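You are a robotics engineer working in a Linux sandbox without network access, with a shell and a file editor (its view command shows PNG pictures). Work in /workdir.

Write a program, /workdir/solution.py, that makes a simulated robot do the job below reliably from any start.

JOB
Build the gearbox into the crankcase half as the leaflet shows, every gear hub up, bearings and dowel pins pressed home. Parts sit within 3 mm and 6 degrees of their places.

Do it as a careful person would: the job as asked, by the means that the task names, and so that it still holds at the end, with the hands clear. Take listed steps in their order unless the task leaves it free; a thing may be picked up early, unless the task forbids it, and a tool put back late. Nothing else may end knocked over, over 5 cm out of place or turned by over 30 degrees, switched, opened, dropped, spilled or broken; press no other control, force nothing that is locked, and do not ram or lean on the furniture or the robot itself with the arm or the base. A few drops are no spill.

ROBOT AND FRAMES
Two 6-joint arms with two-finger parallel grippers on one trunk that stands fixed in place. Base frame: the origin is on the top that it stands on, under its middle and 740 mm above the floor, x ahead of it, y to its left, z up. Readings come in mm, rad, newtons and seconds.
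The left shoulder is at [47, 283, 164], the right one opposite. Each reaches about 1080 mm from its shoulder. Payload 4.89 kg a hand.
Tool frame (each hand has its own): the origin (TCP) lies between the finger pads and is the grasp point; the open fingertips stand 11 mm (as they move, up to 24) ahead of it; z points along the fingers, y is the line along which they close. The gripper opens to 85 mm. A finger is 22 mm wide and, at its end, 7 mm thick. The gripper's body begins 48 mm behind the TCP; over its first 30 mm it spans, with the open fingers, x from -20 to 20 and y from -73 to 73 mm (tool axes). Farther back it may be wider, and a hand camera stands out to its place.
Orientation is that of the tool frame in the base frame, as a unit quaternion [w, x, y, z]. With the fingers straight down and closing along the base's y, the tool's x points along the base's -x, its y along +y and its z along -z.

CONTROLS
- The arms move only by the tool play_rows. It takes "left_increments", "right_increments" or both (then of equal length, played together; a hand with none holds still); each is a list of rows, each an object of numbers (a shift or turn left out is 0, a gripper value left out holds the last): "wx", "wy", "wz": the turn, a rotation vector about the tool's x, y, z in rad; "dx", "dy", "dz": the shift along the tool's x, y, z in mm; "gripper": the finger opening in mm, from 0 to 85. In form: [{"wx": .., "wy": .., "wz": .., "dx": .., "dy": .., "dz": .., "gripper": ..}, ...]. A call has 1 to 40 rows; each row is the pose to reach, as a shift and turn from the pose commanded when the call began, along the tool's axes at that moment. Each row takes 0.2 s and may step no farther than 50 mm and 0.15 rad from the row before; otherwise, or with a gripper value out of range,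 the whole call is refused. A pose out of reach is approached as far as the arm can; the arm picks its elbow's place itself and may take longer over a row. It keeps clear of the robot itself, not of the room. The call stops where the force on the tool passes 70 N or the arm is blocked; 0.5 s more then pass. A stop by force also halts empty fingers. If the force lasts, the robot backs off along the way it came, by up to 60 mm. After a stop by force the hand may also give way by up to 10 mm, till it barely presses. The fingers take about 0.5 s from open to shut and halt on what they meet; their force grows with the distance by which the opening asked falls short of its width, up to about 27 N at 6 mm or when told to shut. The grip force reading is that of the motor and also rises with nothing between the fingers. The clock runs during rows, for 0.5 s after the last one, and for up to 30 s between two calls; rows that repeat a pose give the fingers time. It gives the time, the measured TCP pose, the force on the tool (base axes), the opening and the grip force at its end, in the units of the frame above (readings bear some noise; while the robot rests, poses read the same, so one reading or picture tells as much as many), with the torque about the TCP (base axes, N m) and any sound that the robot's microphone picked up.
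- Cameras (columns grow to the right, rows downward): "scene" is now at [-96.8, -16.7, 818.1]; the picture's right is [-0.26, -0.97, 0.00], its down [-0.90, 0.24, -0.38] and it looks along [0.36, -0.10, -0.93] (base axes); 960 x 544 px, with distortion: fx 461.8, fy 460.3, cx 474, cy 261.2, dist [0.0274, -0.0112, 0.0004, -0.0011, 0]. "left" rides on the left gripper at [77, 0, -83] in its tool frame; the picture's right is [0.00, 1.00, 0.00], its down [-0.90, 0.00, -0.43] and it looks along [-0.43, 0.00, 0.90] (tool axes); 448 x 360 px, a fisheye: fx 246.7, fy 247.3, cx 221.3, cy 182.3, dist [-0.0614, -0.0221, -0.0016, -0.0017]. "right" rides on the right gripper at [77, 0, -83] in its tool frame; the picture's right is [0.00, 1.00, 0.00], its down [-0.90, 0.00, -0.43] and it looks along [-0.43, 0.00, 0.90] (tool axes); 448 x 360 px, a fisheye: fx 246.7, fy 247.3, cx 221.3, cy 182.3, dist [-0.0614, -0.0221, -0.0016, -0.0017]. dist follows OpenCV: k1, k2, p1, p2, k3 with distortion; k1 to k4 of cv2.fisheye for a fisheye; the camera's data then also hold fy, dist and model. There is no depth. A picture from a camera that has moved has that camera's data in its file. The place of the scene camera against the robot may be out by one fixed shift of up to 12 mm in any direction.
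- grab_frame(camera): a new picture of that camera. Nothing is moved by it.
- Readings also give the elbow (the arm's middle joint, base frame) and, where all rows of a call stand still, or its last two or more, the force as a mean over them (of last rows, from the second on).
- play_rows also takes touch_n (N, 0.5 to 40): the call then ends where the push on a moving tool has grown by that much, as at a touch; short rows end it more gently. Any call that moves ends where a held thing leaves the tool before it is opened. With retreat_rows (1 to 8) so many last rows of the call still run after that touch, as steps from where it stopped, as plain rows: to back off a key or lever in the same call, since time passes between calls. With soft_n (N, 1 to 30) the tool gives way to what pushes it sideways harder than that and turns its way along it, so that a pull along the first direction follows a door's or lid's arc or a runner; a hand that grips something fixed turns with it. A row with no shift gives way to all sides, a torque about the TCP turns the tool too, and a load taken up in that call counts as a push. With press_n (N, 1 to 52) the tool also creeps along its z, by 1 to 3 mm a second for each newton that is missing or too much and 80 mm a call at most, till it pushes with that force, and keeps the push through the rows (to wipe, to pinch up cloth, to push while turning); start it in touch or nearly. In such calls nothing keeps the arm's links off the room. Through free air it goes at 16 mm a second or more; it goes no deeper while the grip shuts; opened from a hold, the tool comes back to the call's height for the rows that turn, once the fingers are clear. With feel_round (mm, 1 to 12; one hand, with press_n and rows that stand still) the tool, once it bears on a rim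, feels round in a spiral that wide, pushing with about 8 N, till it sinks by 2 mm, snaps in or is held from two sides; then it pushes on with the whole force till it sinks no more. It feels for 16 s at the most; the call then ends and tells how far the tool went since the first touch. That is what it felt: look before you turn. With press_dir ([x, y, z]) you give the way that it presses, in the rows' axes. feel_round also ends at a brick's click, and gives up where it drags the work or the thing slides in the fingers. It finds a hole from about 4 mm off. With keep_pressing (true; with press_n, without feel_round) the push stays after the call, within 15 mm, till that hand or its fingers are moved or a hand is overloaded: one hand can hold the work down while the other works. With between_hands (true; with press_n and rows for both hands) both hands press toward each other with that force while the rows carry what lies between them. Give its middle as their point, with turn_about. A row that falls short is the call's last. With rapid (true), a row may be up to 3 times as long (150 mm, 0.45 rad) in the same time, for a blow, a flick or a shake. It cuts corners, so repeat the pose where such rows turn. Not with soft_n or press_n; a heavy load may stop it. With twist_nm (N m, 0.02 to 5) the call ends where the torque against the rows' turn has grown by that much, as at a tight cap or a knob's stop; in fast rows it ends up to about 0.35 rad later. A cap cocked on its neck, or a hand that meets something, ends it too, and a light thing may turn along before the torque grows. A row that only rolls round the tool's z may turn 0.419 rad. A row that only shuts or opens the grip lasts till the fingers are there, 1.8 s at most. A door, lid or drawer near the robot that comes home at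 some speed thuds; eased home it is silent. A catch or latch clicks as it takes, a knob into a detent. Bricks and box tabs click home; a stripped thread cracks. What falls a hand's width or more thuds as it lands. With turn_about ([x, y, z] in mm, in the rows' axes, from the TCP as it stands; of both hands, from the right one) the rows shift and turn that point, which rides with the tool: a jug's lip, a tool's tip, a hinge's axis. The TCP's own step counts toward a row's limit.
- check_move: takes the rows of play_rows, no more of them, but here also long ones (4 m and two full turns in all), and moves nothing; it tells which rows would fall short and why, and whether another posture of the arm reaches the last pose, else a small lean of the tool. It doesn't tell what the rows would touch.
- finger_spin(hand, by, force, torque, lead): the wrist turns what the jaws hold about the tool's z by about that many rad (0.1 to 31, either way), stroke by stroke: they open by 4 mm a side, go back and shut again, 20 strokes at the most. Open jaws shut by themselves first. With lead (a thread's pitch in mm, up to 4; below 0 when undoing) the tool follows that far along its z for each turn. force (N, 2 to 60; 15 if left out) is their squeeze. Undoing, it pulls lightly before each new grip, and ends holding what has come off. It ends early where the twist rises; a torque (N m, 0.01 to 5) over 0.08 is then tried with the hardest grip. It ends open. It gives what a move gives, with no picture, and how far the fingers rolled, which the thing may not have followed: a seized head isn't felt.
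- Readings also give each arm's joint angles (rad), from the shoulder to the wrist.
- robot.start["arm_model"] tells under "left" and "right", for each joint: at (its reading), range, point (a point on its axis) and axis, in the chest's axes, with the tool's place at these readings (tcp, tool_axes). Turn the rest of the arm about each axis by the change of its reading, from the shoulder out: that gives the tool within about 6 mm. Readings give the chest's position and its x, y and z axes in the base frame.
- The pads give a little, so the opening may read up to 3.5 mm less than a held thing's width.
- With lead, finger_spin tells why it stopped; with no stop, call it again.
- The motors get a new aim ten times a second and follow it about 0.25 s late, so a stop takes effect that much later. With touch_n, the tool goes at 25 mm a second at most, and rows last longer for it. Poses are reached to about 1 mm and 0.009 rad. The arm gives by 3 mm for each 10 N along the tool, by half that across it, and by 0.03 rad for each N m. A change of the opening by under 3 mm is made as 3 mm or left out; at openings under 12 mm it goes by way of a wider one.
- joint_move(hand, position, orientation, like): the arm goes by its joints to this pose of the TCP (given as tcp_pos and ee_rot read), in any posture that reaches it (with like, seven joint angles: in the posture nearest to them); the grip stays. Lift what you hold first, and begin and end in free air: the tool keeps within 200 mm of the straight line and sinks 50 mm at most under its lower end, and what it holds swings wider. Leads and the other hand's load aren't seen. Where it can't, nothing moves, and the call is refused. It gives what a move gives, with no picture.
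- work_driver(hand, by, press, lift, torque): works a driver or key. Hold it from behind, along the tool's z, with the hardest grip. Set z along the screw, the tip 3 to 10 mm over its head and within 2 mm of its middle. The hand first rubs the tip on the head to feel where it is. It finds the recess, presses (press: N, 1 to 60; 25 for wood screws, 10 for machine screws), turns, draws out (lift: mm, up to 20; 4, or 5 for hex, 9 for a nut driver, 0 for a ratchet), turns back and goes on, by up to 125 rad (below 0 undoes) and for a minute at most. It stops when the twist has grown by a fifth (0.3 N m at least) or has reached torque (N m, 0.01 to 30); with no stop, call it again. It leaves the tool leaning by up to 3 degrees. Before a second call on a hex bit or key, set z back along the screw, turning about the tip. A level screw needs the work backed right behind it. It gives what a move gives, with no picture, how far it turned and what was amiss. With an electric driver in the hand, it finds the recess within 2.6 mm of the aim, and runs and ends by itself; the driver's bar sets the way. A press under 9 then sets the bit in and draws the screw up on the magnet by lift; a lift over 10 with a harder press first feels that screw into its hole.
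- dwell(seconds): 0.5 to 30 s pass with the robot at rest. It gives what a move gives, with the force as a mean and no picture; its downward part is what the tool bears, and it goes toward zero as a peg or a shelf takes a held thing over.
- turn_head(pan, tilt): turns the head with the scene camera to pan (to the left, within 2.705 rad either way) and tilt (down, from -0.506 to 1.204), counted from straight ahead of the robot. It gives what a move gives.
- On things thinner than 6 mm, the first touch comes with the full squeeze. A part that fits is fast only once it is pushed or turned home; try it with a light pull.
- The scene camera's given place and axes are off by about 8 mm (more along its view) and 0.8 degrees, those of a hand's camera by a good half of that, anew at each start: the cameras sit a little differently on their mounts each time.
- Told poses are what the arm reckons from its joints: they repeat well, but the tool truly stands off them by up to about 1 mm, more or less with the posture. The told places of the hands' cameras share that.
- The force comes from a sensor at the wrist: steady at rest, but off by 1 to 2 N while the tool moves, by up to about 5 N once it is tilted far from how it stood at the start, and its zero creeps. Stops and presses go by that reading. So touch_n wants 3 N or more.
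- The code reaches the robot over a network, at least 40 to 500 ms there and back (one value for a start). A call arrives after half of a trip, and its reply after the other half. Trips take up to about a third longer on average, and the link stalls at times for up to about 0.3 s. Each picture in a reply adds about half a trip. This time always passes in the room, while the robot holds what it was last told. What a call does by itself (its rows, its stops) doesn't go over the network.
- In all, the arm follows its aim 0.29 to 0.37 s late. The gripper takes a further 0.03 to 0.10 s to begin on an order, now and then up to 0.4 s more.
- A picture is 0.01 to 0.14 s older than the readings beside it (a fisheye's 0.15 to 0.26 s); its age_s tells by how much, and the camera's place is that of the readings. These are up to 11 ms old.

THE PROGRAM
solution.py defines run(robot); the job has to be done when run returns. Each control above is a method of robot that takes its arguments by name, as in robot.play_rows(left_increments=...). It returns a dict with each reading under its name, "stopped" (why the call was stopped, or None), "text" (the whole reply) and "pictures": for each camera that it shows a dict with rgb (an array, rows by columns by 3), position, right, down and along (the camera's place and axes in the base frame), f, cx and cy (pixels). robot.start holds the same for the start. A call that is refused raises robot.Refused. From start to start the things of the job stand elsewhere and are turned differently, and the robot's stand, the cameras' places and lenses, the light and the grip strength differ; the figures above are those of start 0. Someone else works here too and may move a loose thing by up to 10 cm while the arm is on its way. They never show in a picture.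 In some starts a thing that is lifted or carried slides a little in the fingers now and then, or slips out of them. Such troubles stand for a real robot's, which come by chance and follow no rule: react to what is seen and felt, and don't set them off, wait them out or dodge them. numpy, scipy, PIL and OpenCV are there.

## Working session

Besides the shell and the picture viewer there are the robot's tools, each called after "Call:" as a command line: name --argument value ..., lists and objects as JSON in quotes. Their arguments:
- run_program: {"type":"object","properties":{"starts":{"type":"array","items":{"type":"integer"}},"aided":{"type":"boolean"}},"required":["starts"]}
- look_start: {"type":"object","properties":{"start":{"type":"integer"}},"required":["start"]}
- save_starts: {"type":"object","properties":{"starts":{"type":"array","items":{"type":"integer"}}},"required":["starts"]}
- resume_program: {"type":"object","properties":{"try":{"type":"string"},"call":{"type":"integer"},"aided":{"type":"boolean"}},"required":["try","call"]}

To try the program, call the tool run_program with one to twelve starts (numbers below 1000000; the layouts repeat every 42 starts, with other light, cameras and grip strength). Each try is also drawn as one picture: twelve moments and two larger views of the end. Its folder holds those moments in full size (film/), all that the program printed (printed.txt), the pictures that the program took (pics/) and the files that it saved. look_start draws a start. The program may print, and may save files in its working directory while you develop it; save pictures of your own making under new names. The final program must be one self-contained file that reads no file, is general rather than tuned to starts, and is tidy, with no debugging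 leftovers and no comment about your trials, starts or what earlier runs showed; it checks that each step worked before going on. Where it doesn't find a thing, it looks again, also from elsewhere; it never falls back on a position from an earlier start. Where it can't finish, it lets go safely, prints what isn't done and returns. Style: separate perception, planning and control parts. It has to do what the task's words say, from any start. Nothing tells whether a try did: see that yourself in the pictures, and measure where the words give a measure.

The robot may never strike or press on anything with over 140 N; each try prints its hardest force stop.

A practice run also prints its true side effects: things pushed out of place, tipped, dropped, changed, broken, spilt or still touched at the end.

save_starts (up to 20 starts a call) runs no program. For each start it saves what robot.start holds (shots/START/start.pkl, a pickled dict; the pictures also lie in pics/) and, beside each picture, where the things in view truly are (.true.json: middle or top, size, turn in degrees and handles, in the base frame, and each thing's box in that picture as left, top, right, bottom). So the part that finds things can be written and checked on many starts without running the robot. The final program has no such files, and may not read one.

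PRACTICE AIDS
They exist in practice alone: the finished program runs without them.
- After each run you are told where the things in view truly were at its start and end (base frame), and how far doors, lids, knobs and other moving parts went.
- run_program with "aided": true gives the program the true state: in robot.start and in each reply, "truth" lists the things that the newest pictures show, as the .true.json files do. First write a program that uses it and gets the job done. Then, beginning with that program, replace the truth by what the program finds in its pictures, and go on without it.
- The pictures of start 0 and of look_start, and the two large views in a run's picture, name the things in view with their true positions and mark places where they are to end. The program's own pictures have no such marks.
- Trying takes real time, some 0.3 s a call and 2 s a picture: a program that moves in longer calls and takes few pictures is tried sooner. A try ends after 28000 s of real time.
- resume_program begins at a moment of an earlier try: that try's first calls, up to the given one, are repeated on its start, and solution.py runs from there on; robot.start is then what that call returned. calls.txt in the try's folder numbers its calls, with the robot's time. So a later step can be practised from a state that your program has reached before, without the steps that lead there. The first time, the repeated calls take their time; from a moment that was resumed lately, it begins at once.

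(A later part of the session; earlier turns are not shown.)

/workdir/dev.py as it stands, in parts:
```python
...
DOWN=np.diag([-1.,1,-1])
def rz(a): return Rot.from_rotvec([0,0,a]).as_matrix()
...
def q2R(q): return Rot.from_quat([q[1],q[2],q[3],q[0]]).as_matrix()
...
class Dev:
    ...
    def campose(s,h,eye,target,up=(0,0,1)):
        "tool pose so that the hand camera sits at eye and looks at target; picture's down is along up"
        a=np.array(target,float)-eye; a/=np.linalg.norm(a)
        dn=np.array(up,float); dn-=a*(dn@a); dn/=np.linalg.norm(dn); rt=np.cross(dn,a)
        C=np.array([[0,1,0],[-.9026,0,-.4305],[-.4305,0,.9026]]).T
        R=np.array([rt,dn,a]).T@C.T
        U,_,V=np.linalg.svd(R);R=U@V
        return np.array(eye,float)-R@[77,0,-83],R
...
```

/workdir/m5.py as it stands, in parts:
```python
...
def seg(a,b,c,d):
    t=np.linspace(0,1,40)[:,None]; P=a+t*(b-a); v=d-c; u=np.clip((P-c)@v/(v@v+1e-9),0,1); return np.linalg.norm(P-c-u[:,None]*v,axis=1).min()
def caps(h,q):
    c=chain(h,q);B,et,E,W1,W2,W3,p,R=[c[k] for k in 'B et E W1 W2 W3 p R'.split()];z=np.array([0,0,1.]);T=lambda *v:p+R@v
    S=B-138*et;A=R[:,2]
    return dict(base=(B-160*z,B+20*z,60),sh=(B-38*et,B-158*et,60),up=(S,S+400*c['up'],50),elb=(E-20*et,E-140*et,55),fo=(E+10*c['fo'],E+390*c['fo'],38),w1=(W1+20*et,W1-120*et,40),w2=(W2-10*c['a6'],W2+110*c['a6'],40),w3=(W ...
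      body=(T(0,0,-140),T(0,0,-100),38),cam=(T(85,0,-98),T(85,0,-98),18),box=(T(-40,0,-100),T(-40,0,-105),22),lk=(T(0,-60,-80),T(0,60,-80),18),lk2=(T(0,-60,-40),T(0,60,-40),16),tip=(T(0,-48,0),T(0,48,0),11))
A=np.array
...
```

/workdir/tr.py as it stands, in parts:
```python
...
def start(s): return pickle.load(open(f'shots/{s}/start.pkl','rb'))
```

```bash
cd /workdir; cat >> m5.py <<'E'
print()
from scipy.optimize import least_squares
L=[]
for o in O:
    m=re.search(r'\(row (\d+): (.*?); short by ([\d.]+) mm and ([\d.]+) rad',o['text'])
    if not m or 'body' not in m[2] or o['p'][1]<-100: continue
    k=int(m[1]);s=float(m[3]);n=len(o['rows']);p0,R0=o['p0'];LL=np.linalg.norm(A(o['p'])-p0);f=k/n-s/LL
    p=p0+f*(A(o['p'])-p0);R=R0@Rot.from_rotvec(f*Rot.from_matrix(R0.T@o['R']).as_rotvec()).as_matrix()
    q=ik('right',p,R);L.append((caps('right',q),p,s))
def dist(C,v):
    M=dict(pole=(A([v[0],0,100.]),A([v[1],0,800.]),v[2]),foot=(A([0,0,0.]),A([0,0,v[3]]),v[4]),plate=(A([-90,0,90.]),A([v[5],0,90.]),v[6]))
    return min((seg(*C[a][:2],*M[b][:2])-C[a][2]-M[b][2],a,b) for a in C for b in M)
f=least_squares(lambda v:[dist(C,v)[0] for C,_,_ in L],[-10,-50,25,30,55,0,25],loss='soft_l1',f_scale=4,diff_step=1e-2,max_nfev=25);print(f.x.round(),np.sort(f.fun).round())
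for C,p,s in L:
    d=dist(C,f.x)
    if d[1] in('elb','up') or abs(d[0])>10: print(d,p.round(),C['elb'][1].round(),s)
E
python3 m5.py | tail -22
```

```text
('tip', 'osh') 4 [11. 13. 14. 16. 20.] q4 1.49 1.69 [(('lk2', 'osh'), 3), (('tip', 'oup'), 1)]
('lk', 'pole') 2 [1. 1. 1. 1. 1.] q4 2.2 2.32 [(('lk2', 'pole'), 2)]
('lk2', 'plate') 26 [-27. -22. -16. -10.  19.] q4 2.16 2.58 [(('tip', 'plate'), 19), (('lk', 'pole'), 2)]
('elb', 'pole') 5 [36. 40. 41. 43. 44.] q4 2.33 2.39 [(('up', 'pole'), 4), (('tip', 'sh'), 1)]
('lk', 'sh') 1 [28. 28. 28. 28. 28.] q4 2.7 2.7 [(('cam', 'sh'), 1)]
('w1', 'olk2') 2 [29. 30. 31. 32. 33.] q4 1.45 1.47 [(('w3', 'ocam'), 1), (('w1', 'otip'), 1)]
('w1', 'otip') 3 [26. 28. 30. 30. 30.] q4 1.42 1.45 [(('w1', 'olk2'), 2), (('lk', 'osh'), 1)]
('w2', 'ow3') 1 [3. 3. 3. 3. 3.] q4 1.45 1.45 [(('w2', 'obody'), 1)]
('lk2', 'pole') 4 [3. 4. 4. 5. 5.] q4 2.26 2.38 [(('lk', 'pole'), 4)]
('box', 'osh') 2 [ 5.  8. 10. 13. 16.] q4 1.9 1.9 [(('lk', 'osh'), 1), (('body', 'osh'), 1)]
('w2', 'pole') 2 [-11.  -9.  -7.  -5.  -3.] q4 2.13 2.2 [(('body', 'plate'), 1), (('w1', 'pole'), 1)]
('lk2', 'osh') 4 [13. 13. 14. 16. 23.] q4 1.67 1.86 [(('lk', 'osh'), 4)]
('w2', 'ocam') 2 [-9. -2.  5. 12. 19.] q4 1.47 1.56 [(('tip', 'osh'), 1), (('w3', 'ocam'), 1)]
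('w3', 'ocam') 3 [12. 16. 19. 23. 27.] q4 1.48 1.55 [(('w1', 'olk2'), 2), (('w2', 'ocam'), 1)]
('body', 'pole') 1 [-11. -11. -11. -11. -11.] q4 2.15 2.15 [(('w3', 'pole'), 1)]
('cam', 'plate') 1 [8. 8. 8. 8. 8.] q4 2.5 2.5 [(('tip', 'foot'), 1)]
('cam', 'oup') 1 [23. 23. 23. 23. 23.] q4 1.81 1.81 [(('cam', 'osh'), 1)]

[   1. -195.   19.   -1.   72.    3.   25.] [-8. -8. -6. -6. -6. -6. -5. -5. -5. -4. -4. -4. -3. -3. -2. -2. -2. -2.
 -2. -2. -1. -1. -1. -1. -1. -1. -1. -0. -0. -0.  0.  0.  0.  0.  0.  1.
  1.  1.  1.  1.  1.  1.  2.  2.  2.  2.  2.  2.  3.  3.  3.  3.  4.  4.
  4.  5.  5.  5.  6.  6.  9. 10.]
```

```bash
cd /workdir
cat > dev2.py <<'E'
from dev import *
def tip(w): return 11+np.sqrt(57.5**2-(37-(85.4-w)/2)**2)-44
class H:
    "tracks the commanded pose"
    def __init__(s,robot,h):
        s.r=robot;s.h=h;s.last=robot.start;s.p,s.R=s.pose();s.shots=[]
    def pose(s): return np.array(s.last[s.h+'_tcp_pos']),q2R(s.last[s.h+'_ee_rot'])
    def go(s,p=None,R=None,step=45,hold=0,grip=None,n=None,tag='',text=False,**kw):
        p=s.p if p is None else np.array(p,float);R=s.R if R is None else R
        d=s.R.T@(p-s.p);w=Rot.from_matrix(s.R.T@R).as_rotvec()
        n=n or int(max(1,np.ceil(np.linalg.norm(d)/step),np.ceil(np.linalg.norm(w)/.14)))
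        rows=[{k:float(v) for k,v in zip(['dx','dy','dz','wx','wy','wz'],np.r_[d,w]*i/n)} for i in range(1,n+1)]
        rows+=[dict(rows[-1])]*hold
        if grip is not None:
            for r in rows:r['gripper']=float(grip)
        L=s.last=s.r.play_rows(**{s.h+'_increments':rows},**kw);pp,RR=s.pose();h=s.h
        print(tag,np.round(p,1),'err',(pp-p).round(1),(Rot.from_matrix(RR@R.T).as_rotvec()*1000).round(),'F',L[h+'_force'],'M',L[h+'_moment'],'w',L[h+'_width'],L[h+'_grip_force'],'t',L['time'],L['stopped'] or '',{k:v for k,v in L.items() if not any(k.startswith(a) for a in ('left_','right_','chest','head','truth','pict','text','time','stopped','left j','right j'))} or '')
        if text: print(L['text'])
        s.p,s.R=p,R
        if L['stopped'] or 'press_n' in kw or 'soft_n' in kw: s.p,s.R=pp,RR
        return L
    def snap(s,name=None):
        r=s.r.grab_frame(camera=s.h);p=dict(r['pictures'][s.h]);p['tcp']=s.pose();p['truth']=r.get('truth');p['w']=s.last[s.h+'_width'];s.shots.append(p)
        if name: print('   truth',[(t['centre'],t['yaw'],t['tilt'],t['foot_top_z']) for t in r['truth'] if t['name']==name])
    def save(s,n): pickle.dump(s.shots,open(n,'wb'))
E
cat > solution.py <<'E'
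import sys; sys.path.insert(0,'/workdir')
from dev2 import *
def run(robot):
    D=np.pi/180; r=H(robot,'right'); r.go([450,-400,350]); a=H(robot,'left'); a.go([300,244,300])
    a.go([300,200,150]); a.go(hold=2); 
    for dx in (.3,.3,.3,.3,-.3,-.3,-.3,-.3,2,-2): a.go(a.p+[dx,0,0])
    T={t['name']:t['centre'] for t in robot.start['truth']}
    THIN=np.array([154.2,-17.0]);THICK=np.array([153.7,-69.4])
    def gear(name,hub,S,yaw,seat):
        c=T[name][:2]; t=tip(hub)
        a.go([*c,160],rz(yaw)@DOWN,grip=hub+14); a.go([*c,11+t],hold=1); a.go(grip=0,hold=1,tag='grip'); a.go([*c,160],hold=1); a.snap(name)
        a.go([*S,170],rz(yaw)@DOWN); a.go([*S,113+11+t],hold=1); a.snap(name)
        a.go([*S,max(seat+11+t-3,160-100)],step=8,touch_n=5,tag='DOWN',text=False); a.snap(name)
        a.go(grip=hub+8,hold=2); a.go([*a.p[:2],170],step=20,hold=1); a.snap(name)
    gear('small black gear',21,THIN,-70*D,20)
    gear('large silver gear',27,THICK,-110*D,20)
    gear('largest black gear',21,THIN,-70*D,37)
    a.save('g.pkl')
E
```

```text
(no output)
```

Call:
run_program --starts '[0]' --aided true

```text
start 0: the program ran to its end; ended at 86 s after 53 calls; force stops 0; side effects: none; picture: runs/009_start0/film.png
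truly, at the start (base frame, mm): smallest black gear middle [245.0, -202.0, 9.0], turned 96.0 degrees; largest silver gear middle [14.0, -277.0, 9.0], turned -99.0 degrees; small black gear middle [327.0, 195.0, 9.0], turned 175.0 degrees; large silver gear middle [122.0, -187.0, 9.0], turned -46.0 degrees; large black gear middle [64.0, 73.0, 9.0], turned 165.0 degrees; small silver gear middle [221.0, -470.0, 9.0], turned 125.0 degrees; largest black gear middle [372.0, 306.0, 9.0], turned -77.0 degrees; smallest silver gear middle [271.0, -326.0, 9.0], turned 36.0 degrees; wide shift fork middle [317.0, 50.0, 8.0], turned -166.0 degrees; narrow shift fork middle [228.0, 144.0, 8.0], turned 90.0 degrees; shift drum middle [125.0, 252.0, 35.0], turned 169.0 degrees; small ball bearing middle [114.0, 191.0, 5.0], turned -64.0 degrees; large ball bearing middle [349.0, -59.0, 6.0], turned 113.0 degrees; dowel pin middle [304.0, 279.0, 5.0], turned 36.0 degrees; dowel pin middle [278.0, 108.0, 5.0], turned 79.0 degrees; gearbox leaflet middle [502.0, -7.0, 133.0], turned -90.0 degrees
truly, at the end (base frame, mm): smallest black gear middle [245.0, -202.0, 9.0], turned 96.0 degrees; largest silver gear middle [14.0, -277.0, 9.0], turned -99.0 degrees; small black gear middle [155.0, -16.0, 35.0], turned -175.0 degrees; large silver gear middle [122.0, -187.0, 9.0], turned -46.0 degrees; large black gear middle [64.0, 73.0, 9.0], turned 165.0 degrees; small silver gear middle [221.0, -470.0, 9.0], turned 125.0 degrees; largest black gear middle [372.0, 306.0, 9.0], turned -77.0 degrees; smallest silver gear middle [271.0, -326.0, 9.0], turned 36.0 degrees; wide shift fork middle [317.0, 50.0, 8.0], turned -166.0 degrees; narrow shift fork middle [228.0, 144.0, 8.0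], turned 90.0 degrees; shift drum middle [125.0, 252.0, 35.0], turned 169.0 degrees; small ball bearing middle [114.0, 191.0, 5.0], turned -64.0 degrees; large ball bearing middle [349.0, -59.0, 6.0], turned 113.0 degrees; dowel pin middle [304.0, 279.0, 5.0], turned 36.0 degrees; dowel pin middle [278.0, 108.0, 5.0], turned 79.0 degrees; red spring middle [343.0, -545.0, 14.0], turned 90.0 degrees
e other arm; short by 40.0 mm and 0.0 rad)'}
grip [ 122. -187.   35.] err [  5.   32.3 125.9] [ -4.  -5. 134.] F [-0.1, 0.2, -0.2] M [0.0, 0.01, -0.01] w 0.0 15.8 t 45.2  
 [ 122. -187.  160.] err [  5.2  32.5 125.7] [ -4.  -5. 134.] F [0.1, 0.1, -0.4] M [-0.02, 0.01, -0.02] w 0.0 15.5 t 47.1  
   truth [([122.0, -187.0, 9.0], -46.0, 0, [0.0, 17.0])]
 [153.7 -69.4 170. ] err [-10.8  35.7 124.9] [ -6.  -2. 134.] F [-0.1, 0.1, 0.0] M [0.02, -0.04, -0.01] w 0.0 15.8 t 49.4  
 [153.7 -69.4 148. ] err [-10.9  35.  125.3] [ -3.  -2. 134.] F [-0.3, 0.1, 0.4] M [0.01, -0.04, -0.02] w 0.0 16.0 t 50.9  
   truth [([122.0, -187.0, 9.0], -46.0, 0, [0.0, 17.0])]
DOWN [153.7 -69.4  60. ] err [-10.6  35.2 125.3] [ -3.  -2. 134.] F [0.0, 0.3, -0.1] M [-0.03, 0.01, -0.03] w 0.0 15.7 t 56.0  
   truth [([122.0, -187.0, 9.0], -46.0, 0, [0.0, 17.0])]
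 [153.7 -69.4  60. ] err [-10.6  35.2 125.5] [ -2.  -4. 134.] F [-0.1, 0.2, 0.0] M [-0.02, 0.0, -0.03] w 34.8 0.1 t 58.4  
 [153.7 -69.4 170. ] err [-10.6  35.5 125.8] [ -2.  -4. 134.] F [-0.2, 0.2, -0.2] M [-0.02, -0.01, -0.02] w 34.8 0.0 t 60.9  
   truth [([122.0, -187.0, 9.0], -46.0, 0, [0.0, 17.0])]
 [372. 306. 160.] err [-63.2  61.2 125.8] [ -7.  -3. 135.] F [-0.2, 0.0, -0.3] M [0.01, -0.04, -0.02] w 34.8 0.0 t 64.7  
 [372.  306.   35.3] err [-62.5  61.4 126.6] [ -2.  -3. 135.] F [-0.3, 0.3, -0.2] M [-0.02, -0.06, -0.03] w 34.8 0.0 t 66.5  
grip [372.  306.   35.3] err [-62.5  61.4 126.5] [ -2.  -3. 135.] F [-0.2, 0.3, -0.2] M [-0.02, -0.06, -0.03] w 0.0 21.7 t 68.2  
 [372. 306. 160.] err [-63.2  61.1 126.2] [ -2.  -6. 135.] F [-0.5, 0.4, -0.3] M [-0.04, -0.06, -0.02] w 0.0 21.7 t 70.1  
   truth [([372.0, 306.0, 9.0], -77.0, 0, [0.0, 17.0])]
 [154.2 -17.  170. ] err [-18.4  35.2 125.7] [  3.  -7. 135.] F [-0.5, 0.4, -0.2] M [-0.05, -0.05, -0.02] w 0.0 21.5 t 73.5  
 [154.2 -17.  148.3] err [-18.4  35.1 125.6] [ -2.  -3. 135.] F [-0.2, -0.1, 0.3] M [0.02, -0.02, -0.03] w 0.0 21.7 t 75.0  
   truth [([372.0, 306.0, 9.0], -77.0, 0, [0.0, 17.0])]
DOWN [154.2 -17.   69.3] err [-17.9  35.  125.5] [ -1.  -2. 135.] F [-0.1, -0.2, -0.3] M [0.03, 0.0, -0.02] w 0.0 22.0 t 79.9  
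   truth [([372.0, 306.0, 9.0], -77.0, 0, [0.0, 17.0])]
 [154.2 -17.   69.3] err [-17.9  35.  125.6] [ -2.  -3. 135.] F [-0.1, -0.1, -0.1] M [0.02, 0.0, -0.02] w 28.8 0.1 t 82.5  
 [154.2 -17.  170. ] err [-18.2  35.2 125.5] [ -2.  -3. 135.] F [0.0, -0.2, -0.8] M [0.04, 0.0, -0.05] w 28.8 0.0 t 84.9  
   truth [([372.0, 306.0, 9.0], -77.0, 0, [0.0, 17.0])]
```

```bash
cd /workdir; head -32 runs/009_start0/printed.txt | cut -c1-260
```

```text
 [ 450. -400.  350.] err [-0.6  0.1  0. ] [ 4. -4.  0.] F [0.2, -0.1, 0.1] M [0.04, 0.03, -0.01] w 85.2 0.0 t 1.7  
 [300. 244. 300.] err [-0.7  0.   0. ] [ 0. -4.  0.] F [0.6, -0.1, 0.4] M [0.04, 0.09, -0.03] w 85.2 0.0 t 3.8  
 [300. 200. 150.] err [-0.6 -0.4  0. ] [2. 2. 0.] F [-0.1, -0.3, 0.2] M [0.04, 0.0, -0.02] w 85.2 0.0 t 5.7  
 [300. 200. 150.] err [-0.5 -0.4  0. ] [0. 0. 0.] F [-0.1, 0.2, 0.2] M [-0.03, 0.0, -0.01] w 85.2 0.1 t 7.3  
 [300.3 200.  150. ] err [ 0.2 -0.5  0. ] [0. 0. 0.] F [-0.2, 0.0, 0.0] M [0.01, -0.01, -0.01] w 85.2 0.0 t 8.6  
 [300.6 200.  150. ] err [-0.1 -0.5  0.1] [0. 0. 0.] F [-0.3, 0.1, 0.4] M [-0.01, -0.02, -0.02] w 85.2 0.1 t 9.8  
 [300.9 200.  150. ] err [-0.4 -0.5  0.1] [0. 0. 0.] F [-0.1, -0.1, 0.1] M [0.01, 0.0, -0.01] w 85.2 0.1 t 11.0  
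 [301.2 200.  150. ] err [-0.7 -0.5  0.1] [0. 0. 0.] F [-0.2, 0.3, 0.2] M [-0.04, 0.0, -0.02] w 85.2 0.1 t 12.3  
 [300.9 200.  150. ] err [-0.4 -0.5  0.1] [0. 0. 0.] F [-0.1, -0.3, 0.4] M [0.03, 0.01, -0.02] w 85.2 0.1 t 13.6  
 [300.6 200.  150. ] err [-0.1 -0.5  0.1] [0. 0. 0.] F [-0.2, -0.1, 0.1] M [0.02, -0.02, -0.01] w 85.2 0.0 t 14.8  
 [300.3 200.  150. ] err [ 0.2 -0.5  0.1] [0. 0. 0.] F [-0.3, -0.1, 0.3] M [0.02, -0.02, -0.02] w 85.2 0.1 t 16.0  
 [300. 200. 150.] err [ 0.5 -0.5  0.1] [0. 0. 0.] F [-0.3, 0.0, 0.1] M [0.01, -0.02, -0.01] w 85.2 0.0 t 17.3  
 [302. 200. 150.] err [-0.3  0.2 -0.1] [0. 0. 0.] F [0.0, 0.0, 0.1] M [0.03, -0.01, -0.03] w 85.2 0.2 t 18.6  
 [300. 200. 150.] err [-0.2 -0.4  0.1] [0. 0. 0.] F [-0.2, 0.2, 0.0] M [-0.01, -0.01, -0.03] w 85.2 0.0 t 19.8  
 [327. 195. 160.] err [ 0.  -0.6 -0.1] [ 1.  4. -1.] F [-0.3, 0.0, -0.2] M [0.01, -0.04, -0.05] w 34.8 0.2 t 22.6  
 [327.  195.   35.3] err [ 0.3  0.2 -0.2] [ 1.  4. -1.] F [-0.1, -0.2, 0.1] M [0.06, -0.01, -0.01] w 34.8 0.0 t 24.4  
grip [327.  195.   35.3] err [ 0.3  0.2 -0.3] [ 1.  2. -1.] F [0.0, 0.2, 0.3] M [0.04, -0.04, -0.01] w 22.0 26.7 t 26.1  
 [327. 195. 160.] err [ 0.1  0.  -0.5] [ 1.  4. -1.] F [0.4, 0.1, -0.9] M [0.0, 0.05, -0.03] w 22.0 26.2 t 27.9  
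   truth [([327.0, 195.0, 133.0], 175.0, 0, [125.0, 142.0])]
 [154.2 -17.  170. ] err [-0.8  0.4 -0.2] [ 1.  2. -1.] F [0.3, 0.1, -0.7] M [0.02, 0.06, -0.03] w 22.0 26.8 t 30.9  
 [154.2 -17.  148.3] err [-0.2  0.2  0. ] [ 1.  2. -1.] F [-0.4, 0.0, -0.6] M [0.01, -0.04, -0.01] w 22.0 26.7 t 32.4  
   truth [([154.0, -17.0, 122.0], 175.0, 0, [113.0, 130.0])]
DOWN [154.2 -17.   60. ] err [ 0.6  0.1 69.4] [ 1.  4. -1.] F [0.1, 0.1, -0.9] M [0.0, 0.02, -0.06] w 22.0 26.8 t 35.1 stopped in row 4 (left hand): the force on the tool changed by as much as was asked; the commanded pose now lies on the row's line, as far al
   truth [([155.0, -17.0, 103.0], 176.0, 4, [93.0, 113.0])]
 [154.8 -16.9 129.4] err [-0.8  0.1 -0.1] [ 0. -3. -0.] F [-0.2, 0.0, 0.0] M [0.02, 0.0, -0.05] w 29.2 0.0 t 37.5  
 [154.8 -16.9 170. ] err [-0.7 -0.4 -0.4] [ 0. -3. -0.] F [-0.1, 0.0, 0.0] M [0.01, -0.02, -0.03] w 29.2 0.2 t 39.4  
   truth [([155.0, -16.0, 35.0], -175.0, 0, [26.0, 43.0])]
 [ 122. -187.  160.] err [ 5.1 32.1  1.9] [ -4.  -5. 134.] F [-0.2, 0.7, 0.1] M [-0.09, 0.0, -0.02] w 41.2 0.0 t 42.3  {'left hand out of reach, approached as far as the arm can': 'row 5 (row 5: the arm would meet the other arm; short by 33.0 mm and 0.14 rad)'
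 [ 122. -187.   35.] err [  5.   32.3 126. ] [ -4.  -5. 134.] F [-0.2, 0.5, -0.2] M [-0.04, 0.0, -0.01] w 41.2 0.0 t 43.6  {'left hand out of reach, approached as far as the arm can': 'row 1 (row 1: the arm would meet the other arm; short by 40.0 mm and 0.0 ra
grip [ 122. -187.   35.] err [  5.   32.3 125.9] [ -4.  -5. 134.] F [-0.1, 0.2, -0.2] M [0.0, 0.01, -0.01] w 0.0 15.8 t 45.2  
 [ 122. -187.  160.] err [  5.2  32.5 125.7] [ -4.  -5. 134.] F [0.1, 0.1, -0.4] M [-0.02, 0.01, -0.02] w 0.0 15.5 t 47.1  
   truth [([122.0, -187.0, 9.0], -46.0, 0, [0.0, 17.0])]
```

```bash
cd /workdir
cat > solution.py <<'E'
import sys; sys.path.insert(0,'/workdir')
from dev2 import *
def run(robot):
    D=np.pi/180; r=H(robot,'right'); r.go([450,-400,350]); r.go([200,-800,350],rz(-70*D)@DOWN); a=H(robot,'left'); a.go([300,244,300])
    T={t['name']:t['centre'] for t in robot.start['truth']}
    THIN=np.array([154.4,-16.8]);THICK=np.array([153.7,-69.4])
    name='small black gear';hub=22;S=THIN;yaw=-70*D
    c=T[name][:2]; t=tip(hub); o=11+t
    a.go([*c,160],rz(yaw)@DOWN,grip=hub+14); a.go([*c,o],hold=1); a.go(grip=0,hold=1,tag='grip'); a.go([*c,160],hold=1)
    a.go([*S,170]); a.go([*S,98+o],step=10,touch_n=5)
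    for off in [(0,0),(.5,0),(-.5,0),(0,.5),(0,-.5),(1,0),(-1,0),(0,1),(0,-1)]:
        a.go([*(S+off),97+o],hold=1,tag='  at'); a.go([*(S+off),86+o],step=2,touch_n=3,tag='DOWN %s'%(off,)); a.go([*a.p[:2],97+o],step=10,tag='  up')
    a.snap(name)
    for off in [(1.2,0),(0,-1.2)]:
        a.go([*(S+off),97+o],hold=1,tag='  at'); a.go([*(S+off),86+o],step=1,soft_n=1,touch_n=8,tag='SOFT %s'%(off,)); a.go([*a.p[:2],97+o],step=10,tag='  up');a.snap(name)
        a.go(R=rz(yaw)@DOWN)
    for off in [(1.2,0),(0,-1.2)]:
        a.go([*(S+off),95+o],hold=1,tag='  at'); a.go(hold=2,press_n=5,feel_round=2,tag='FEEL %s'%(off,)); a.snap(name); a.go([*a.p[:2],97+o],step=10,tag='  up')
    a.save('g.pkl')
E
sed -i "s/L\['stopped'\] or '',/(L['stopped'] or '')[:150],/" dev2.py
```

```text
(no output)
```

Call:
run_program --starts '[0]' --aided true

```text
start 0: the program ran to its end; ended at 106 s after 55 calls; force stops 0; side effects: gb a2 is still touched; picture: runs/010_start0/film.png
truly, at the start (base frame, mm): smallest black gear middle [245.0, -202.0, 9.0], turned 96.0 degrees; largest silver gear middle [14.0, -277.0, 9.0], turned -99.0 degrees; small black gear middle [327.0, 195.0, 9.0], turned 175.0 degrees; large silver gear middle [122.0, -187.0, 9.0], turned -46.0 degrees; large black gear middle [64.0, 73.0, 9.0], turned 165.0 degrees; small silver gear middle [221.0, -470.0, 9.0], turned 125.0 degrees; largest black gear middle [372.0, 306.0, 9.0], turned -77.0 degrees; smallest silver gear middle [271.0, -326.0, 9.0], turned 36.0 degrees; wide shift fork middle [317.0, 50.0, 8.0], turned -166.0 degrees; narrow shift fork middle [228.0, 144.0, 8.0], turned 90.0 degrees; shift drum middle [125.0, 252.0, 35.0], turned 169.0 degrees; small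 ball bearing middle [114.0, 191.0, 5.0], turned -64.0 degrees; large ball bearing middle [349.0, -59.0, 6.0], turned 113.0 degrees; dowel pin middle [304.0, 279.0, 5.0], turned 36.0 degrees; dowel pin middle [278.0, 108.0, 5.0], turned 79.0 degrees; gearbox leaflet middle [502.0, -7.0, 133.0], turned -90.0 degrees
truly, at the end (base frame, mm): smallest black gear middle [245.0, -202.0, 9.0], turned 96.0 degrees; largest silver gear middle [14.0, -277.0, 9.0], turned -99.0 degrees; small black gear middle [155.0, -16.0, 106.0], turned 177.0 degrees; large silver gear middle [122.0, -187.0, 9.0], turned -46.0 degrees; large black gear middle [64.0, 73.0, 9.0], turned 165.0 degrees; small silver gear middle [221.0, -470.0, 9.0], turned 125.0 degrees; largest black gear middle [372.0, 306.0, 9.0], turned -77.0 degrees; smallest silver gear middle [271.0, -326.0, 9.0], turned 36.0 degrees; wide shift fork middle [317.0, 50.0, 8.0], turned -166.0 degrees; narrow shift fork middle [228.0, 144.0, 8.0], turned 90.0 degrees; shift drum middle [125.0, 252.0, 35.0], turned 169.0 degrees; small ball bearing middle [114.0, 191.0, 5.0], turned -64.0 degrees; large ball bearing middle [349.0, -59.0, 6.0], turned 113.0 degrees; dowel pin middle [304.0, 279.0, 5.0], turned 36.0 degrees; dowel pin middle [278.0, 108.0, 5.0], turned 79.0 degrees; gearbox leaflet middle [502.0, -7.0, 133.0], turned -90.0 degrees
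pose now lies on the row's line, as far along as th 
  up [154.1 -16.9 132.3] err [ 0.3 -0.1 -0.2] [0. 0. 0.] F [-0.1, -0.5, -1.0] M [0.1, -0.02, -0.05] w 22.0 26.6 t 60.2  
   truth [([154.0, -17.0, 105.0], 176.0, 2, [96.0, 115.0])]
  at [155.6 -16.8 132.3] err [-0.1 -0.5 -0.6] [ 2. -1. -0.] F [0.2, -0.5, -0.6] M [0.1, 0.04, -0.03] w 22.0 26.8 t 62.4  
SOFT (1.2, 0) [155.6 -16.8 121.3] err [-0.6  0.3  0.3] [ 2. -1. -0.] F [-0.3, 0.9, -0.2] M [-0.01, -0.01, 0.0] w 22.0 27.3 t 65.8  
  up [155.  -16.5 132.3] err [ 0.  -0.8 -0.3] [0. 0. 0.] F [-0.2, 0.2, -1.0] M [-0.03, -0.05, -0.02] w 22.0 26.8 t 67.3  
   truth [([155.0, -17.0, 105.0], 176.0, 3, [96.0, 115.0])]
 [155.  -16.5 132.3] err [-0.1 -0.6 -0.7] [-6. -1.  2.] F [0.1, 0.0, -1.0] M [0.01, 0.0, -0.04] w 22.0 27.1 t 69.0  
  at [154.4 -18.  132.3] err [ 0.5  0.3 -0.8] [-3. -0.  2.] F [0.7, 3.6, -1.9] M [0.04, -0.07, -0.03] w 22.0 26.7 t 70.5  
SOFT (0, -1.2) [154.4 -18.  121.3] err [0.7 0.2 7. ] [ 0. -3.  2.] F [0.6, 0.6, -0.1] M [-0.01, 0.02, -0.05] w 22.0 27.3 t 72.8 stopped in row 8 (left hand): the force on the tool changed by as much as was asked; the commanded pose now lies on the row's line, as far along as th 
  up [155.1 -17.8 132.3] err [0.2 0.2 0.2] [-2.  1. -0.] F [-0.3, 0.1, -0.7] M [-0.01, -0.02, -0.02] w 22.0 26.5 t 74.1  
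   truth [([155.0, -17.0, 106.0], 176.0, 5, [95.0, 117.0])]
 [155.1 -17.8 132.3] err [0.2 0.3 0.1] [-1. -2.  2.] F [-0.4, 0.2, -0.5] M [-0.03, -0.04, -0.01] w 22.0 27.0 t 75.8  
  at [155.6 -16.8 130.3] err [-0.5  0.3  0.5] [-1. -2.  2.] F [-0.4, 0.0, -0.7] M [0.0, -0.06, -0.01] w 22.0 26.4 t 77.2  
FEEL (1.2, 0) [155.6 -16.8 130.3] err [ -0.6   1.1 -69.1] [-10.   2.   2.] F [-0.4, 1.0, 4.2] M [-0.04, 0.0, -0.01] w 21.6 27.0 t 88.7  {'the left tool went since the first touch': [-0.2, 0.7, -57.7]}
   truth [([155.0, -16.0, 35.0], 177.0, 1, [26.0, 44.0])]
  up [155.  -15.7 132.3] err [-0.2 -0.7 -1.2] [ 6. -2.  0.] F [0.3, 0.2, -0.8] M [-0.01, 0.04, -0.05] w 21.6 26.6 t 92.1  
  at [154.4 -18.  130.3] err [ 0.1  0.4 -1. ] [12. -4.  0.] F [0.7, 3.3, 1.8] M [0.14, 0.04, -0.02] w 21.6 26.6 t 93.5  
FEEL (0, -1.2) [154.4 -18.  130.3] err [  0.9   4.  -51.6] [-85.   3. -12.] F [-0.3, 1.1, 0.2] M [-0.01, 0.02, -0.01] w 21.6 26.7 t 102.9  {'the left tool went since the first touch': [0.8, 3.9, -50.6]}
   truth [([155.0, -16.0, 53.0], 177.0, 2, [43.0, 62.0])]
  up [155.3 -14.  132.3] err [-0.1  0.4 -0.6] [0. 0. 0.] F [-0.2, 0.4, -0.7] M [-0.05, -0.01, -0.01] w 21.6 26.2 t 105.9
```

```bash
cd /workdir; d=$(ls -d runs/* | tail -1); grep -v '^  up' $d/printed.txt | sed 's/(left hand): the force on the tool changed by as much as was asked.*/TOUCH/' | cut -c1-420
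```

```text
 [ 450. -400.  350.] err [-0.6  0.1  0. ] [ 4. -4.  0.] F [0.2, -0.1, 0.1] M [0.04, 0.03, -0.01] w 85.2 0.0 t 1.7  
 [ 200. -800.  350.] err [ 0.1 -0.4  0.7] [-5. -4.  4.] F [-0.3, -0.2, 0.6] M [0.06, -0.05, 0.0] w 85.2 0.1 t 5.2  
 [300. 244. 300.] err [-0.3 -0.2 -0.2] [ 0. -2.  0.] F [0.1, 0.5, 0.0] M [-0.04, 0.03, -0.04] w 85.2 0.1 t 7.3  
 [327. 195. 160.] err [ 0.1 -0.3  0. ] [ 4. -5. -1.] F [-0.5, 0.0, -0.1] M [0.02, -0.08, -0.01] w 35.6 0.1 t 10.2  
 [327.  195.   35.3] err [-0.4 -0.5 -0.3] [ 4. -5.  2.] F [0.1, -0.5, -0.2] M [0.09, -0.01, 0.01] w 35.6 0.0 t 12.1  
grip [327.  195.   35.3] err [-0.4 -0.5 -0.2] [6. 1. 2.] F [-0.3, -0.3, 0.4] M [0.04, -0.07, 0.01] w 22.0 27.1 t 13.7  
 [327. 195. 160.] err [ 0.1 -0.4 -0.2] [ 4. -1.  2.] F [0.0, -0.4, -0.9] M [0.05, 0.01, -0.02] w 22.0 27.1 t 15.5  
 [154.4 -16.8 170. ] err [-0.7  0.5 -0.4] [ 3. -2. -1.] F [-0.3, 0.3, -1.0] M [-0.01, -0.03, 0.0] w 22.0 26.5 t 18.0  
 [154.4 -16.8 133.3] err [ 0.  -0.4 -0.3] [ 2. -1.  2.] F [-0.4, 0.0, -0.4] M [0.02, -0.04, -0.03] w 22.0 27.2 t 20.5  
  at [154.4 -16.8 132.3] err [-0.1 -0.3 -0.5] [ 2. -1.  2.] F [-0.1, 0.1, -0.2] M [0.01, 0.0, -0.02] w 22.0 27.4 t 22.0  
DOWN (0, 0) [154.4 -16.8 121.3] err [ 0.1 -0.3  8.3] [ 2. -1.  2.] F [-0.3, 0.2, -0.3] M [-0.03, -0.05, -0.02] w 22.0 26.6 t 23.8 stopped in row 4 TOUCH
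  at [154.9 -16.8 132.3] err [-0.3 -0.5  0. ] [ 2. -1. -0.] F [0.1, 0.4, -0.7] M [-0.04, 0.04, -0.03] w 22.0 26.6 t 26.4  
DOWN (0.5, 0) [154.9 -16.8 121.3] err [-0.1 -0.1  8. ] [0. 0. 0.] F [0.4, 0.3, -0.3] M [-0.01, 0.05, -0.02] w 22.0 26.3 t 28.1 stopped in row 4 TOUCH
  at [153.9 -16.8 132.3] err [-0.3  0.1  0.1] [ 2. -1. -0.] F [0.3, -0.2, -1.0] M [0.04, 0.03, -0.04] w 22.0 27.4 t 30.7  
DOWN (-0.5, 0) [153.9 -16.8 121.3] err [0.3 0.4 7.6] [ 2. -1. -0.] F [0.8, 0.6, -0.1] M [0.04, -0.04, -0.04] w 22.0 26.6 t 32.4 stopped in row 4 TOUCH
  at [154.4 -16.3 132.3] err [-0.1 -0.3  0.7] [-2.  1.  0.] F [0.5, 0.0, -0.9] M [0.02, 0.07, -0.02] w 22.0 27.1 t 35.1  
DOWN (0, 0.5) [154.4 -16.3 121.3] err [ 0.4 -0.2  6.8] [0. 0. 0.] F [0.3, 0.6, -0.9] M [0.05, -0.02, -0.04] w 22.0 26.8 t 36.9 stopped in row 5 TOUCH
  at [154.4 -17.3 132.3] err [-0.9  0.4  0.4] [-2.  1.  0.] F [-0.1, 0.4, -0.9] M [-0.06, 0.0, -0.04] w 22.0 27.1 t 39.5  
DOWN (0, -0.5) [154.4 -17.3 121.3] err [-0.4  0.4  7.7] [0. 0. 0.] F [1.0, 0.5, -0.3] M [0.05, -0.06, -0.02] w 22.0 26.8 t 41.3 stopped in row 4 TOUCH
  at [155.4 -16.8 132.3] err [-0.7 -1.  -0.1] [0. 0. 0.] F [0.2, 0.2, -0.7] M [-0.01, 0.04, -0.03] w 22.0 26.3 t 43.9  
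DOWN (1, 0) [155.4 -16.8 121.3] err [-0.5 -0.7  8.4] [-2.  1.  0.] F [-0.1, 0.5, -1.0] M [-0.04, 0.0, -0.03] w 22.0 26.9 t 45.6 stopped in row 4 TOUCH
  at [153.4 -16.8 132.3] err [ 0.6 -0.4 -0.3] [0. 0. 0.] F [0.1, 0.3, -0.8] M [-0.03, 0.03, -0.02] w 22.0 27.0 t 48.4  
DOWN (-1, 0) [153.4 -16.8 121.3] err [1.3 0.3 7.6] [ 2. -4. -0.] F [2.3, 0.5, -1.2] M [0.0, -0.07, -0.01] w 22.0 26.7 t 50.1 stopped in row 4 TOUCH
  at [154.4 -15.8 132.3] err [-0.9 -0.8  0.4] [-0.  3.  0.] F [0.0, 0.0, -1.0] M [0.03, 0.02, -0.02] w 22.0 26.4 t 52.8  
DOWN (0, 1) [154.4 -15.8 121.3] err [-0.7 -0.4  8.2] [-0.  3.  0.] F [0.6, -0.9, -0.1] M [0.11, -0.09, -0.02] w 22.0 27.0 t 54.6 stopped in row 4 TOUCH
  at [154.4 -17.8 132.3] err [-0.6  0.4  0.4] [0. 0. 0.] F [0.0, 0.2, -1.1] M [-0.01, -0.01, -0.03] w 22.0 26.9 t 57.2  
DOWN (0, -1) [154.4 -17.8 121.3] err [-0.3  0.9  8.3] [-2.  1.  0.] F [-0.1, -0.1, -0.5] M [0.02, -0.03, -0.02] w 22.0 26.6 t 59.0 stopped in row 4 TOUCH
   truth [([154.0, -17.0, 105.0], 176.0, 2, [96.0, 115.0])]
  at [155.6 -16.8 132.3] err [-0.1 -0.5 -0.6] [ 2. -1. -0.] F [0.2, -0.5, -0.6] M [0.1, 0.04, -0.03] w 22.0 26.8 t 62.4  
SOFT (1.2, 0) [155.6 -16.8 121.3] err [-0.6  0.3  0.3] [ 2. -1. -0.] F [-0.3, 0.9, -0.2] M [-0.01, -0.01, 0.0] w 22.0 27.3 t 65.8  
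   truth [([155.0, -17.0, 105.0], 176.0, 3, [96.0, 115.0])]
 [155.  -16.5 132.3] err [-0.1 -0.6 -0.7] [-6. -1.  2.] F [0.1, 0.0, -1.0] M [0.01, 0.0, -0.04] w 22.0 27.1 t 69.0  
  at [154.4 -18.  132.3] err [ 0.5  0.3 -0.8] [-3. -0.  2.] F [0.7, 3.6, -1.9] M [0.04, -0.07, -0.03] w 22.0 26.7 t 70.5  
SOFT (0, -1.2) [154.4 -18.  121.3] err [0.7 0.2 7. ] [ 0. -3.  2.] F [0.6, 0.6, -0.1] M [-0.01, 0.02, -0.05] w 22.0 27.3 t 72.8 stopped in row 8 TOUCH
   truth [([155.0, -17.0, 106.0], 176.0, 5, [95.0, 117.0])]
 [155.1 -17.8 132.3] err [0.2 0.3 0.1] [-1. -2.  2.] F [-0.4, 0.2, -0.5] M [-0.03, -0.04, -0.01] w 22.0 27.0 t 75.8  
  at [155.6 -16.8 130.3] err [-0.5  0.3  0.5] [-1. -2.  2.] F [-0.4, 0.0, -0.7] M [0.0, -0.06, -0.01] w 22.0 26.4 t 77.2  
FEEL (1.2, 0) [155.6 -16.8 130.3] err [ -0.6   1.1 -69.1] [-10.   2.   2.] F [-0.4, 1.0, 4.2] M [-0.04, 0.0, -0.01] w 21.6 27.0 t 88.7  {'the left tool went since the first touch': [-0.2, 0.7, -57.7]}
   truth [([155.0, -16.0, 35.0], 177.0, 1, [26.0, 44.0])]
  at [154.4 -18.  130.3] err [ 0.1  0.4 -1. ] [12. -4.  0.] F [0.7, 3.3, 1.8] M [0.14, 0.04, -0.02] w 21.6 26.6 t 93.5  
FEEL (0, -1.2) [154.4 -18.  130.3] err [  0.9   4.  -51.6] [-85.   3. -12.] F [-0.3, 1.1, 0.2] M [-0.01, 0.02, -0.01] w 21.6 26.7 t 102.9  {'the left tool went since the first touch': [0.8, 3.9, -50.6]}
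   truth [([155.0, -16.0, 53.0], 177.0, 2, [43.0, 62.0])]
```

```bash
cd /workdir
cat > solution.py <<'E'
import sys; sys.path.insert(0,'/workdir')
from dev2 import *
def run(robot):
    D=np.pi/180; r=H(robot,'right'); r.go([450,-400,350]); r.go([200,-800,350],rz(-70*D)@DOWN); a=H(robot,'left'); a.go([300,244,300])
    T={t['name']:t for t in robot.start['truth']}
    THIN=np.array([154.7,-16.3]);THICK=np.array([154.2,-68.7]);RAIL=np.array([200.6,-43.1])
    def pick(c,w,z,yaw):
        t=tip(w)
        a.go([*c,170],rz(yaw)@DOWN,grip=w+14); a.go([*c,z+t],hold=1); a.go(grip=0,hold=1,tag='grip'); a.go([*c,170],hold=1)
        return z+t
    def drop(name,w):
        a.snap(name); a.go(grip=w+8,hold=2); a.go([*a.p[:2],170],step=20,hold=1); a.snap(name)
    def gear(name,hub,S,yaw):
        o=pick(T[name]['centre'][:2],hub,11,yaw)
        a.go([*S,170],rz(yaw)@DOWN); a.go([*S,110+o],hold=1); a.snap(); a.go([*S,96+o],step=5,touch_n=4,tag='journal')
        a.go(hold=2,press_n=5,feel_round=2,tag='FEEL'); drop(name,hub)
    gear('large silver gear',27,THICK,-110*D)
    gear('small black gear',22,THIN,-70*D)
    gear('largest black gear',22,THIN,-70*D)
    gear('smallest silver gear',27,THICK,-110*D)
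    # fork
    t=T['wide shift fork']; y=t['yaw']*D; b=np.array(t['centre'][:2])-24.5*np.array([np.cos(y),np.sin(y)])
    g=-60*D; o=pick(b,17,5,g); want=np.arctan2(*(THICK-RAIL)[::-1]); 
    a.go([*RAIL,170],rz(g+want-y)@DOWN); a.go([*RAIL,110+o],hold=1); a.snap('wide shift fork'); a.go([*RAIL,96+o],step=5,touch_n=4,tag='rail');a.snap('wide shift fork')
    a.go(hold=2,press_n=5,feel_round=2,tag='FEEL'); drop('wide shift fork',17)
    # bearing
    n='large ball bearing'; o=pick(T[n]['centre'][:2],40,1.5,-90*D)
    a.go([*THICK,170]); a.go([*THICK,110+o],hold=1); a.snap(n); a.go([*THICK,94+o],step=2,touch_n=4,tag='bearing'); a.snap(n)
    a.go(hold=2,press_n=8,feel_round=2,tag='FEEL'); a.snap(n)
    for f in (15,22,30,40): a.go(hold=4,press_n=f,tag='press %d'%f); a.snap(n)
    drop(n,40)
    a.save('g.pkl')
    a.go([300,244,300],DOWN); a.go([200,800,350],rz(70*D)@DOWN); r.go([400,-300,300],DOWN); r.go([300,100,250],rz(120*D)@DOWN)
    from dev import Dev
    for eye in ([240,160,110],[200,170,170]):
        p,R=Dev.campose(None,'right',np.array(eye,float),[125,252,35]); r.go(p,R,hold=2); r.snap()
    r.save('drum.pkl')
E
```

```text
(no output)
```

Call:
run_program --starts '[0]' --aided true

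```text
start 0: the program ran to its end; ended at 221 s after 100 calls; force stops 2, the hardest at 70 N; side effects: none; picture: runs/011_start0/film.png
truly, at the start (base frame, mm): smallest black gear middle [245.0, -202.0, 9.0], turned 96.0 degrees; largest silver gear middle [14.0, -277.0, 9.0], turned -99.0 degrees; small black gear middle [327.0, 195.0, 9.0], turned 175.0 degrees; large silver gear middle [122.0, -187.0, 9.0], turned -46.0 degrees; large black gear middle [64.0, 73.0, 9.0], turned 165.0 degrees; small silver gear middle [221.0, -470.0, 9.0], turned 125.0 degrees; largest black gear middle [372.0, 306.0, 9.0], turned -77.0 degrees; smallest silver gear middle [271.0, -326.0, 9.0], turned 36.0 degrees; wide shift fork middle [317.0, 50.0, 8.0], turned -166.0 degrees; narrow shift fork middle [228.0, 144.0, 8.0], turned 90.0 degrees; shift drum middle [125.0, 252.0, 35.0], turned 169.0 degrees; small ball bearing middle [114.0, 191.0, 5.0], turned -64.0 degrees; large ball bearing middle [349.0, -59.0, 6.0], turned 113.0 degrees; dowel pin middle [304.0, 279.0, 5.0], turned 36.0 degrees; dowel pin middle [278.0, 108.0, 5.0], turned 79.0 degrees; gearbox leaflet middle [502.0, -7.0, 133.0], turned -90.0 degrees
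truly, at the end (base frame, mm): smallest black gear middle [245.0, -202.0, 9.0], turned 96.0 degrees; largest silver gear middle [14.0, -277.0, 9.0], turned -99.0 degrees; large silver gear middle [48.0, -183.0, 9.0], turned -45.0 degrees; large black gear middle [64.0, 73.0, 9.0], turned 165.0 degrees; small silver gear middle [221.0, -470.0, 9.0], turned 125.0 degrees; largest black gear middle [155.0, -16.0, 52.0], turned -78.0 degrees; smallest silver gear middle [271.0, -326.0, 9.0], turned 36.0 degrees; wide shift fork middle [180.0, -53.0, 33.0], turned -153.0 degrees; narrow shift fork middle [228.0, 144.0, 8.0], turned 90.0 degrees; shift drum middle [125.0, 252.0, 35.0], turned 169.0 degrees; small ball bearing middle [114.0, 191.0, 5.0], turned -64.0 degrees; large ball bearing middle [155.0, -68.0, 101.0], turned 105.0 degrees; dowel pin middle [304.0, 279.0, 5.0], turned 36.0 degrees; dowel pin middle [278.0, 108.0, 5.0], turned 79.0 degrees; gearbox leaflet middle [502.0, -7.0, 133.0], turned -90.0 degrees
, 0, [96.0, 109.0])]
press 15 [155.1 -67.9 119.7] err [ 0.1 -0.1 -1.4] [-6. -0.  0.] F [-2.8, 1.8, 14.1] M [0.0, 0.09, 0.01] w 39.6 26.4 t 185.0  {'stops so far': '1, the hardest at 70 N'}
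   truth [([155.0, -68.0, 102.0], 111.0, 0, [96.0, 108.0])]
press 22 [155.2 -68.  118.3] err [ 0.1  0.  -2.7] [0. 0. 0.] F [-3.8, 2.9, 21.5] M [0.05, 0.03, -0.01] w 38.8 27.0 t 187.7  {'stops so far': '1, the hardest at 70 N'}
   truth [([155.0, -68.0, 102.0], 106.0, 0, [96.0, 108.0])]
press 30 [155.3 -68.  115.6] err [-0.3 -0.3 -8.6] [-1.  1. -0.] F [-3.5, 2.2, 20.0] M [-0.02, 0.08, 0.07] w 38.4 26.9 t 190.3  {'heard': 'snap', 'stops so far': '1, the hardest at 70 N'}
   truth [([155.0, -68.0, 101.0], 105.0, 0, [95.0, 107.0])]
press 40 [155.  -68.3 107. ] err [ -0.2  -0.9 -17.3] [ 0. -0. -1.] F [-3.3, 2.4, 19.7] M [-0.09, 0.08, -0.02] w 38.8 25.5 t 192.9  {'stops so far': '1, the hardest at 70 N'}
   truth [([155.0, -68.0, 101.0], 105.0, 0, [95.0, 107.0])]
   truth [([155.0, -68.0, 101.0], 105.0, 0, [95.0, 107.0])]
 [154.8 -69.2  89.7] err [-0.1  0.   0.2] [0. 0. 0.] F [0.2, 0.8, 0.0] M [-0.09, 0.03, -0.04] w 48.4 0.0 t 196.9  {'stops so far': '1, the hardest at 70 N'}
 [154.8 -69.2 170. ] err [ 0.   1.4 -8.7] [ 8.  0. -0.] F [0.0, 0.0, -0.3] M [0.01, -0.02, -0.03] w 48.4 0.1 t 199.2  {'stops so far': '1, the hardest at 70 N'}
   truth [([155.0, -68.0, 101.0], 105.0, 0, [95.0, 107.0])]
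 [300. 244. 300.] err [ 0.1  0.6 -7.4] [4. 2. 0.] F [0.2, 0.3, 0.1] M [-0.02, 0.01, 0.0] w 48.4 0.1 t 203.4  {'stops so far': '1, the hardest at 70 N'}
 [200. 800. 350.] err [  9.3 -53.9  -7.7] [   7.   -3. -121.] F [0.2, -4.6, 0.0] M [0.4, 0.05, -0.08] w 48.4 0.1 t 207.1 stopped in row 13 (left hand): the force on the tool passed its limit at 70 N (the readings are from after the stop); the commanded pose is now the me {'stops so far': '2, the hardest at 70 N'}
 [ 400. -300.  300.] err [-3.   0.8 -1.8] [-8. -6.  2.] F [-0.4, -0.8, 0.0] M [0.14, -0.09, 0.02] w 85.2 0.1 t 210.8  {'stops so far': '2, the hardest at 70 N'}
 [300. 100. 250.] err [-4.6 -0.5 -3.6] [-10.  -1.   4.] F [0.3, -0.5, -0.3] M [0.1, 0.03, 0.02] w 85.2 0.1 t 214.9  {'stops so far': '2, the hardest at 70 N'}
 [152.8 229.7  91.1] err [-4.4 -2.1 -4.3] [-4. -5.  4.] F [0.1, 0.4, 1.1] M [-0.1, -0.05, 0.05] w 85.2 0.1 t 217.5  {'stops so far': '2, the hardest at 70 N'}
 [136.1 239.9 108. ] err [-4.2 -2.1 -3.3] [-3. -4.  4.] F [0.6, -0.9, -0.1] M [0.14, 0.08, 0.0] w 85.2 0.1 t 220.3  {'stops so far': '2, the hardest at 70 N'}
```

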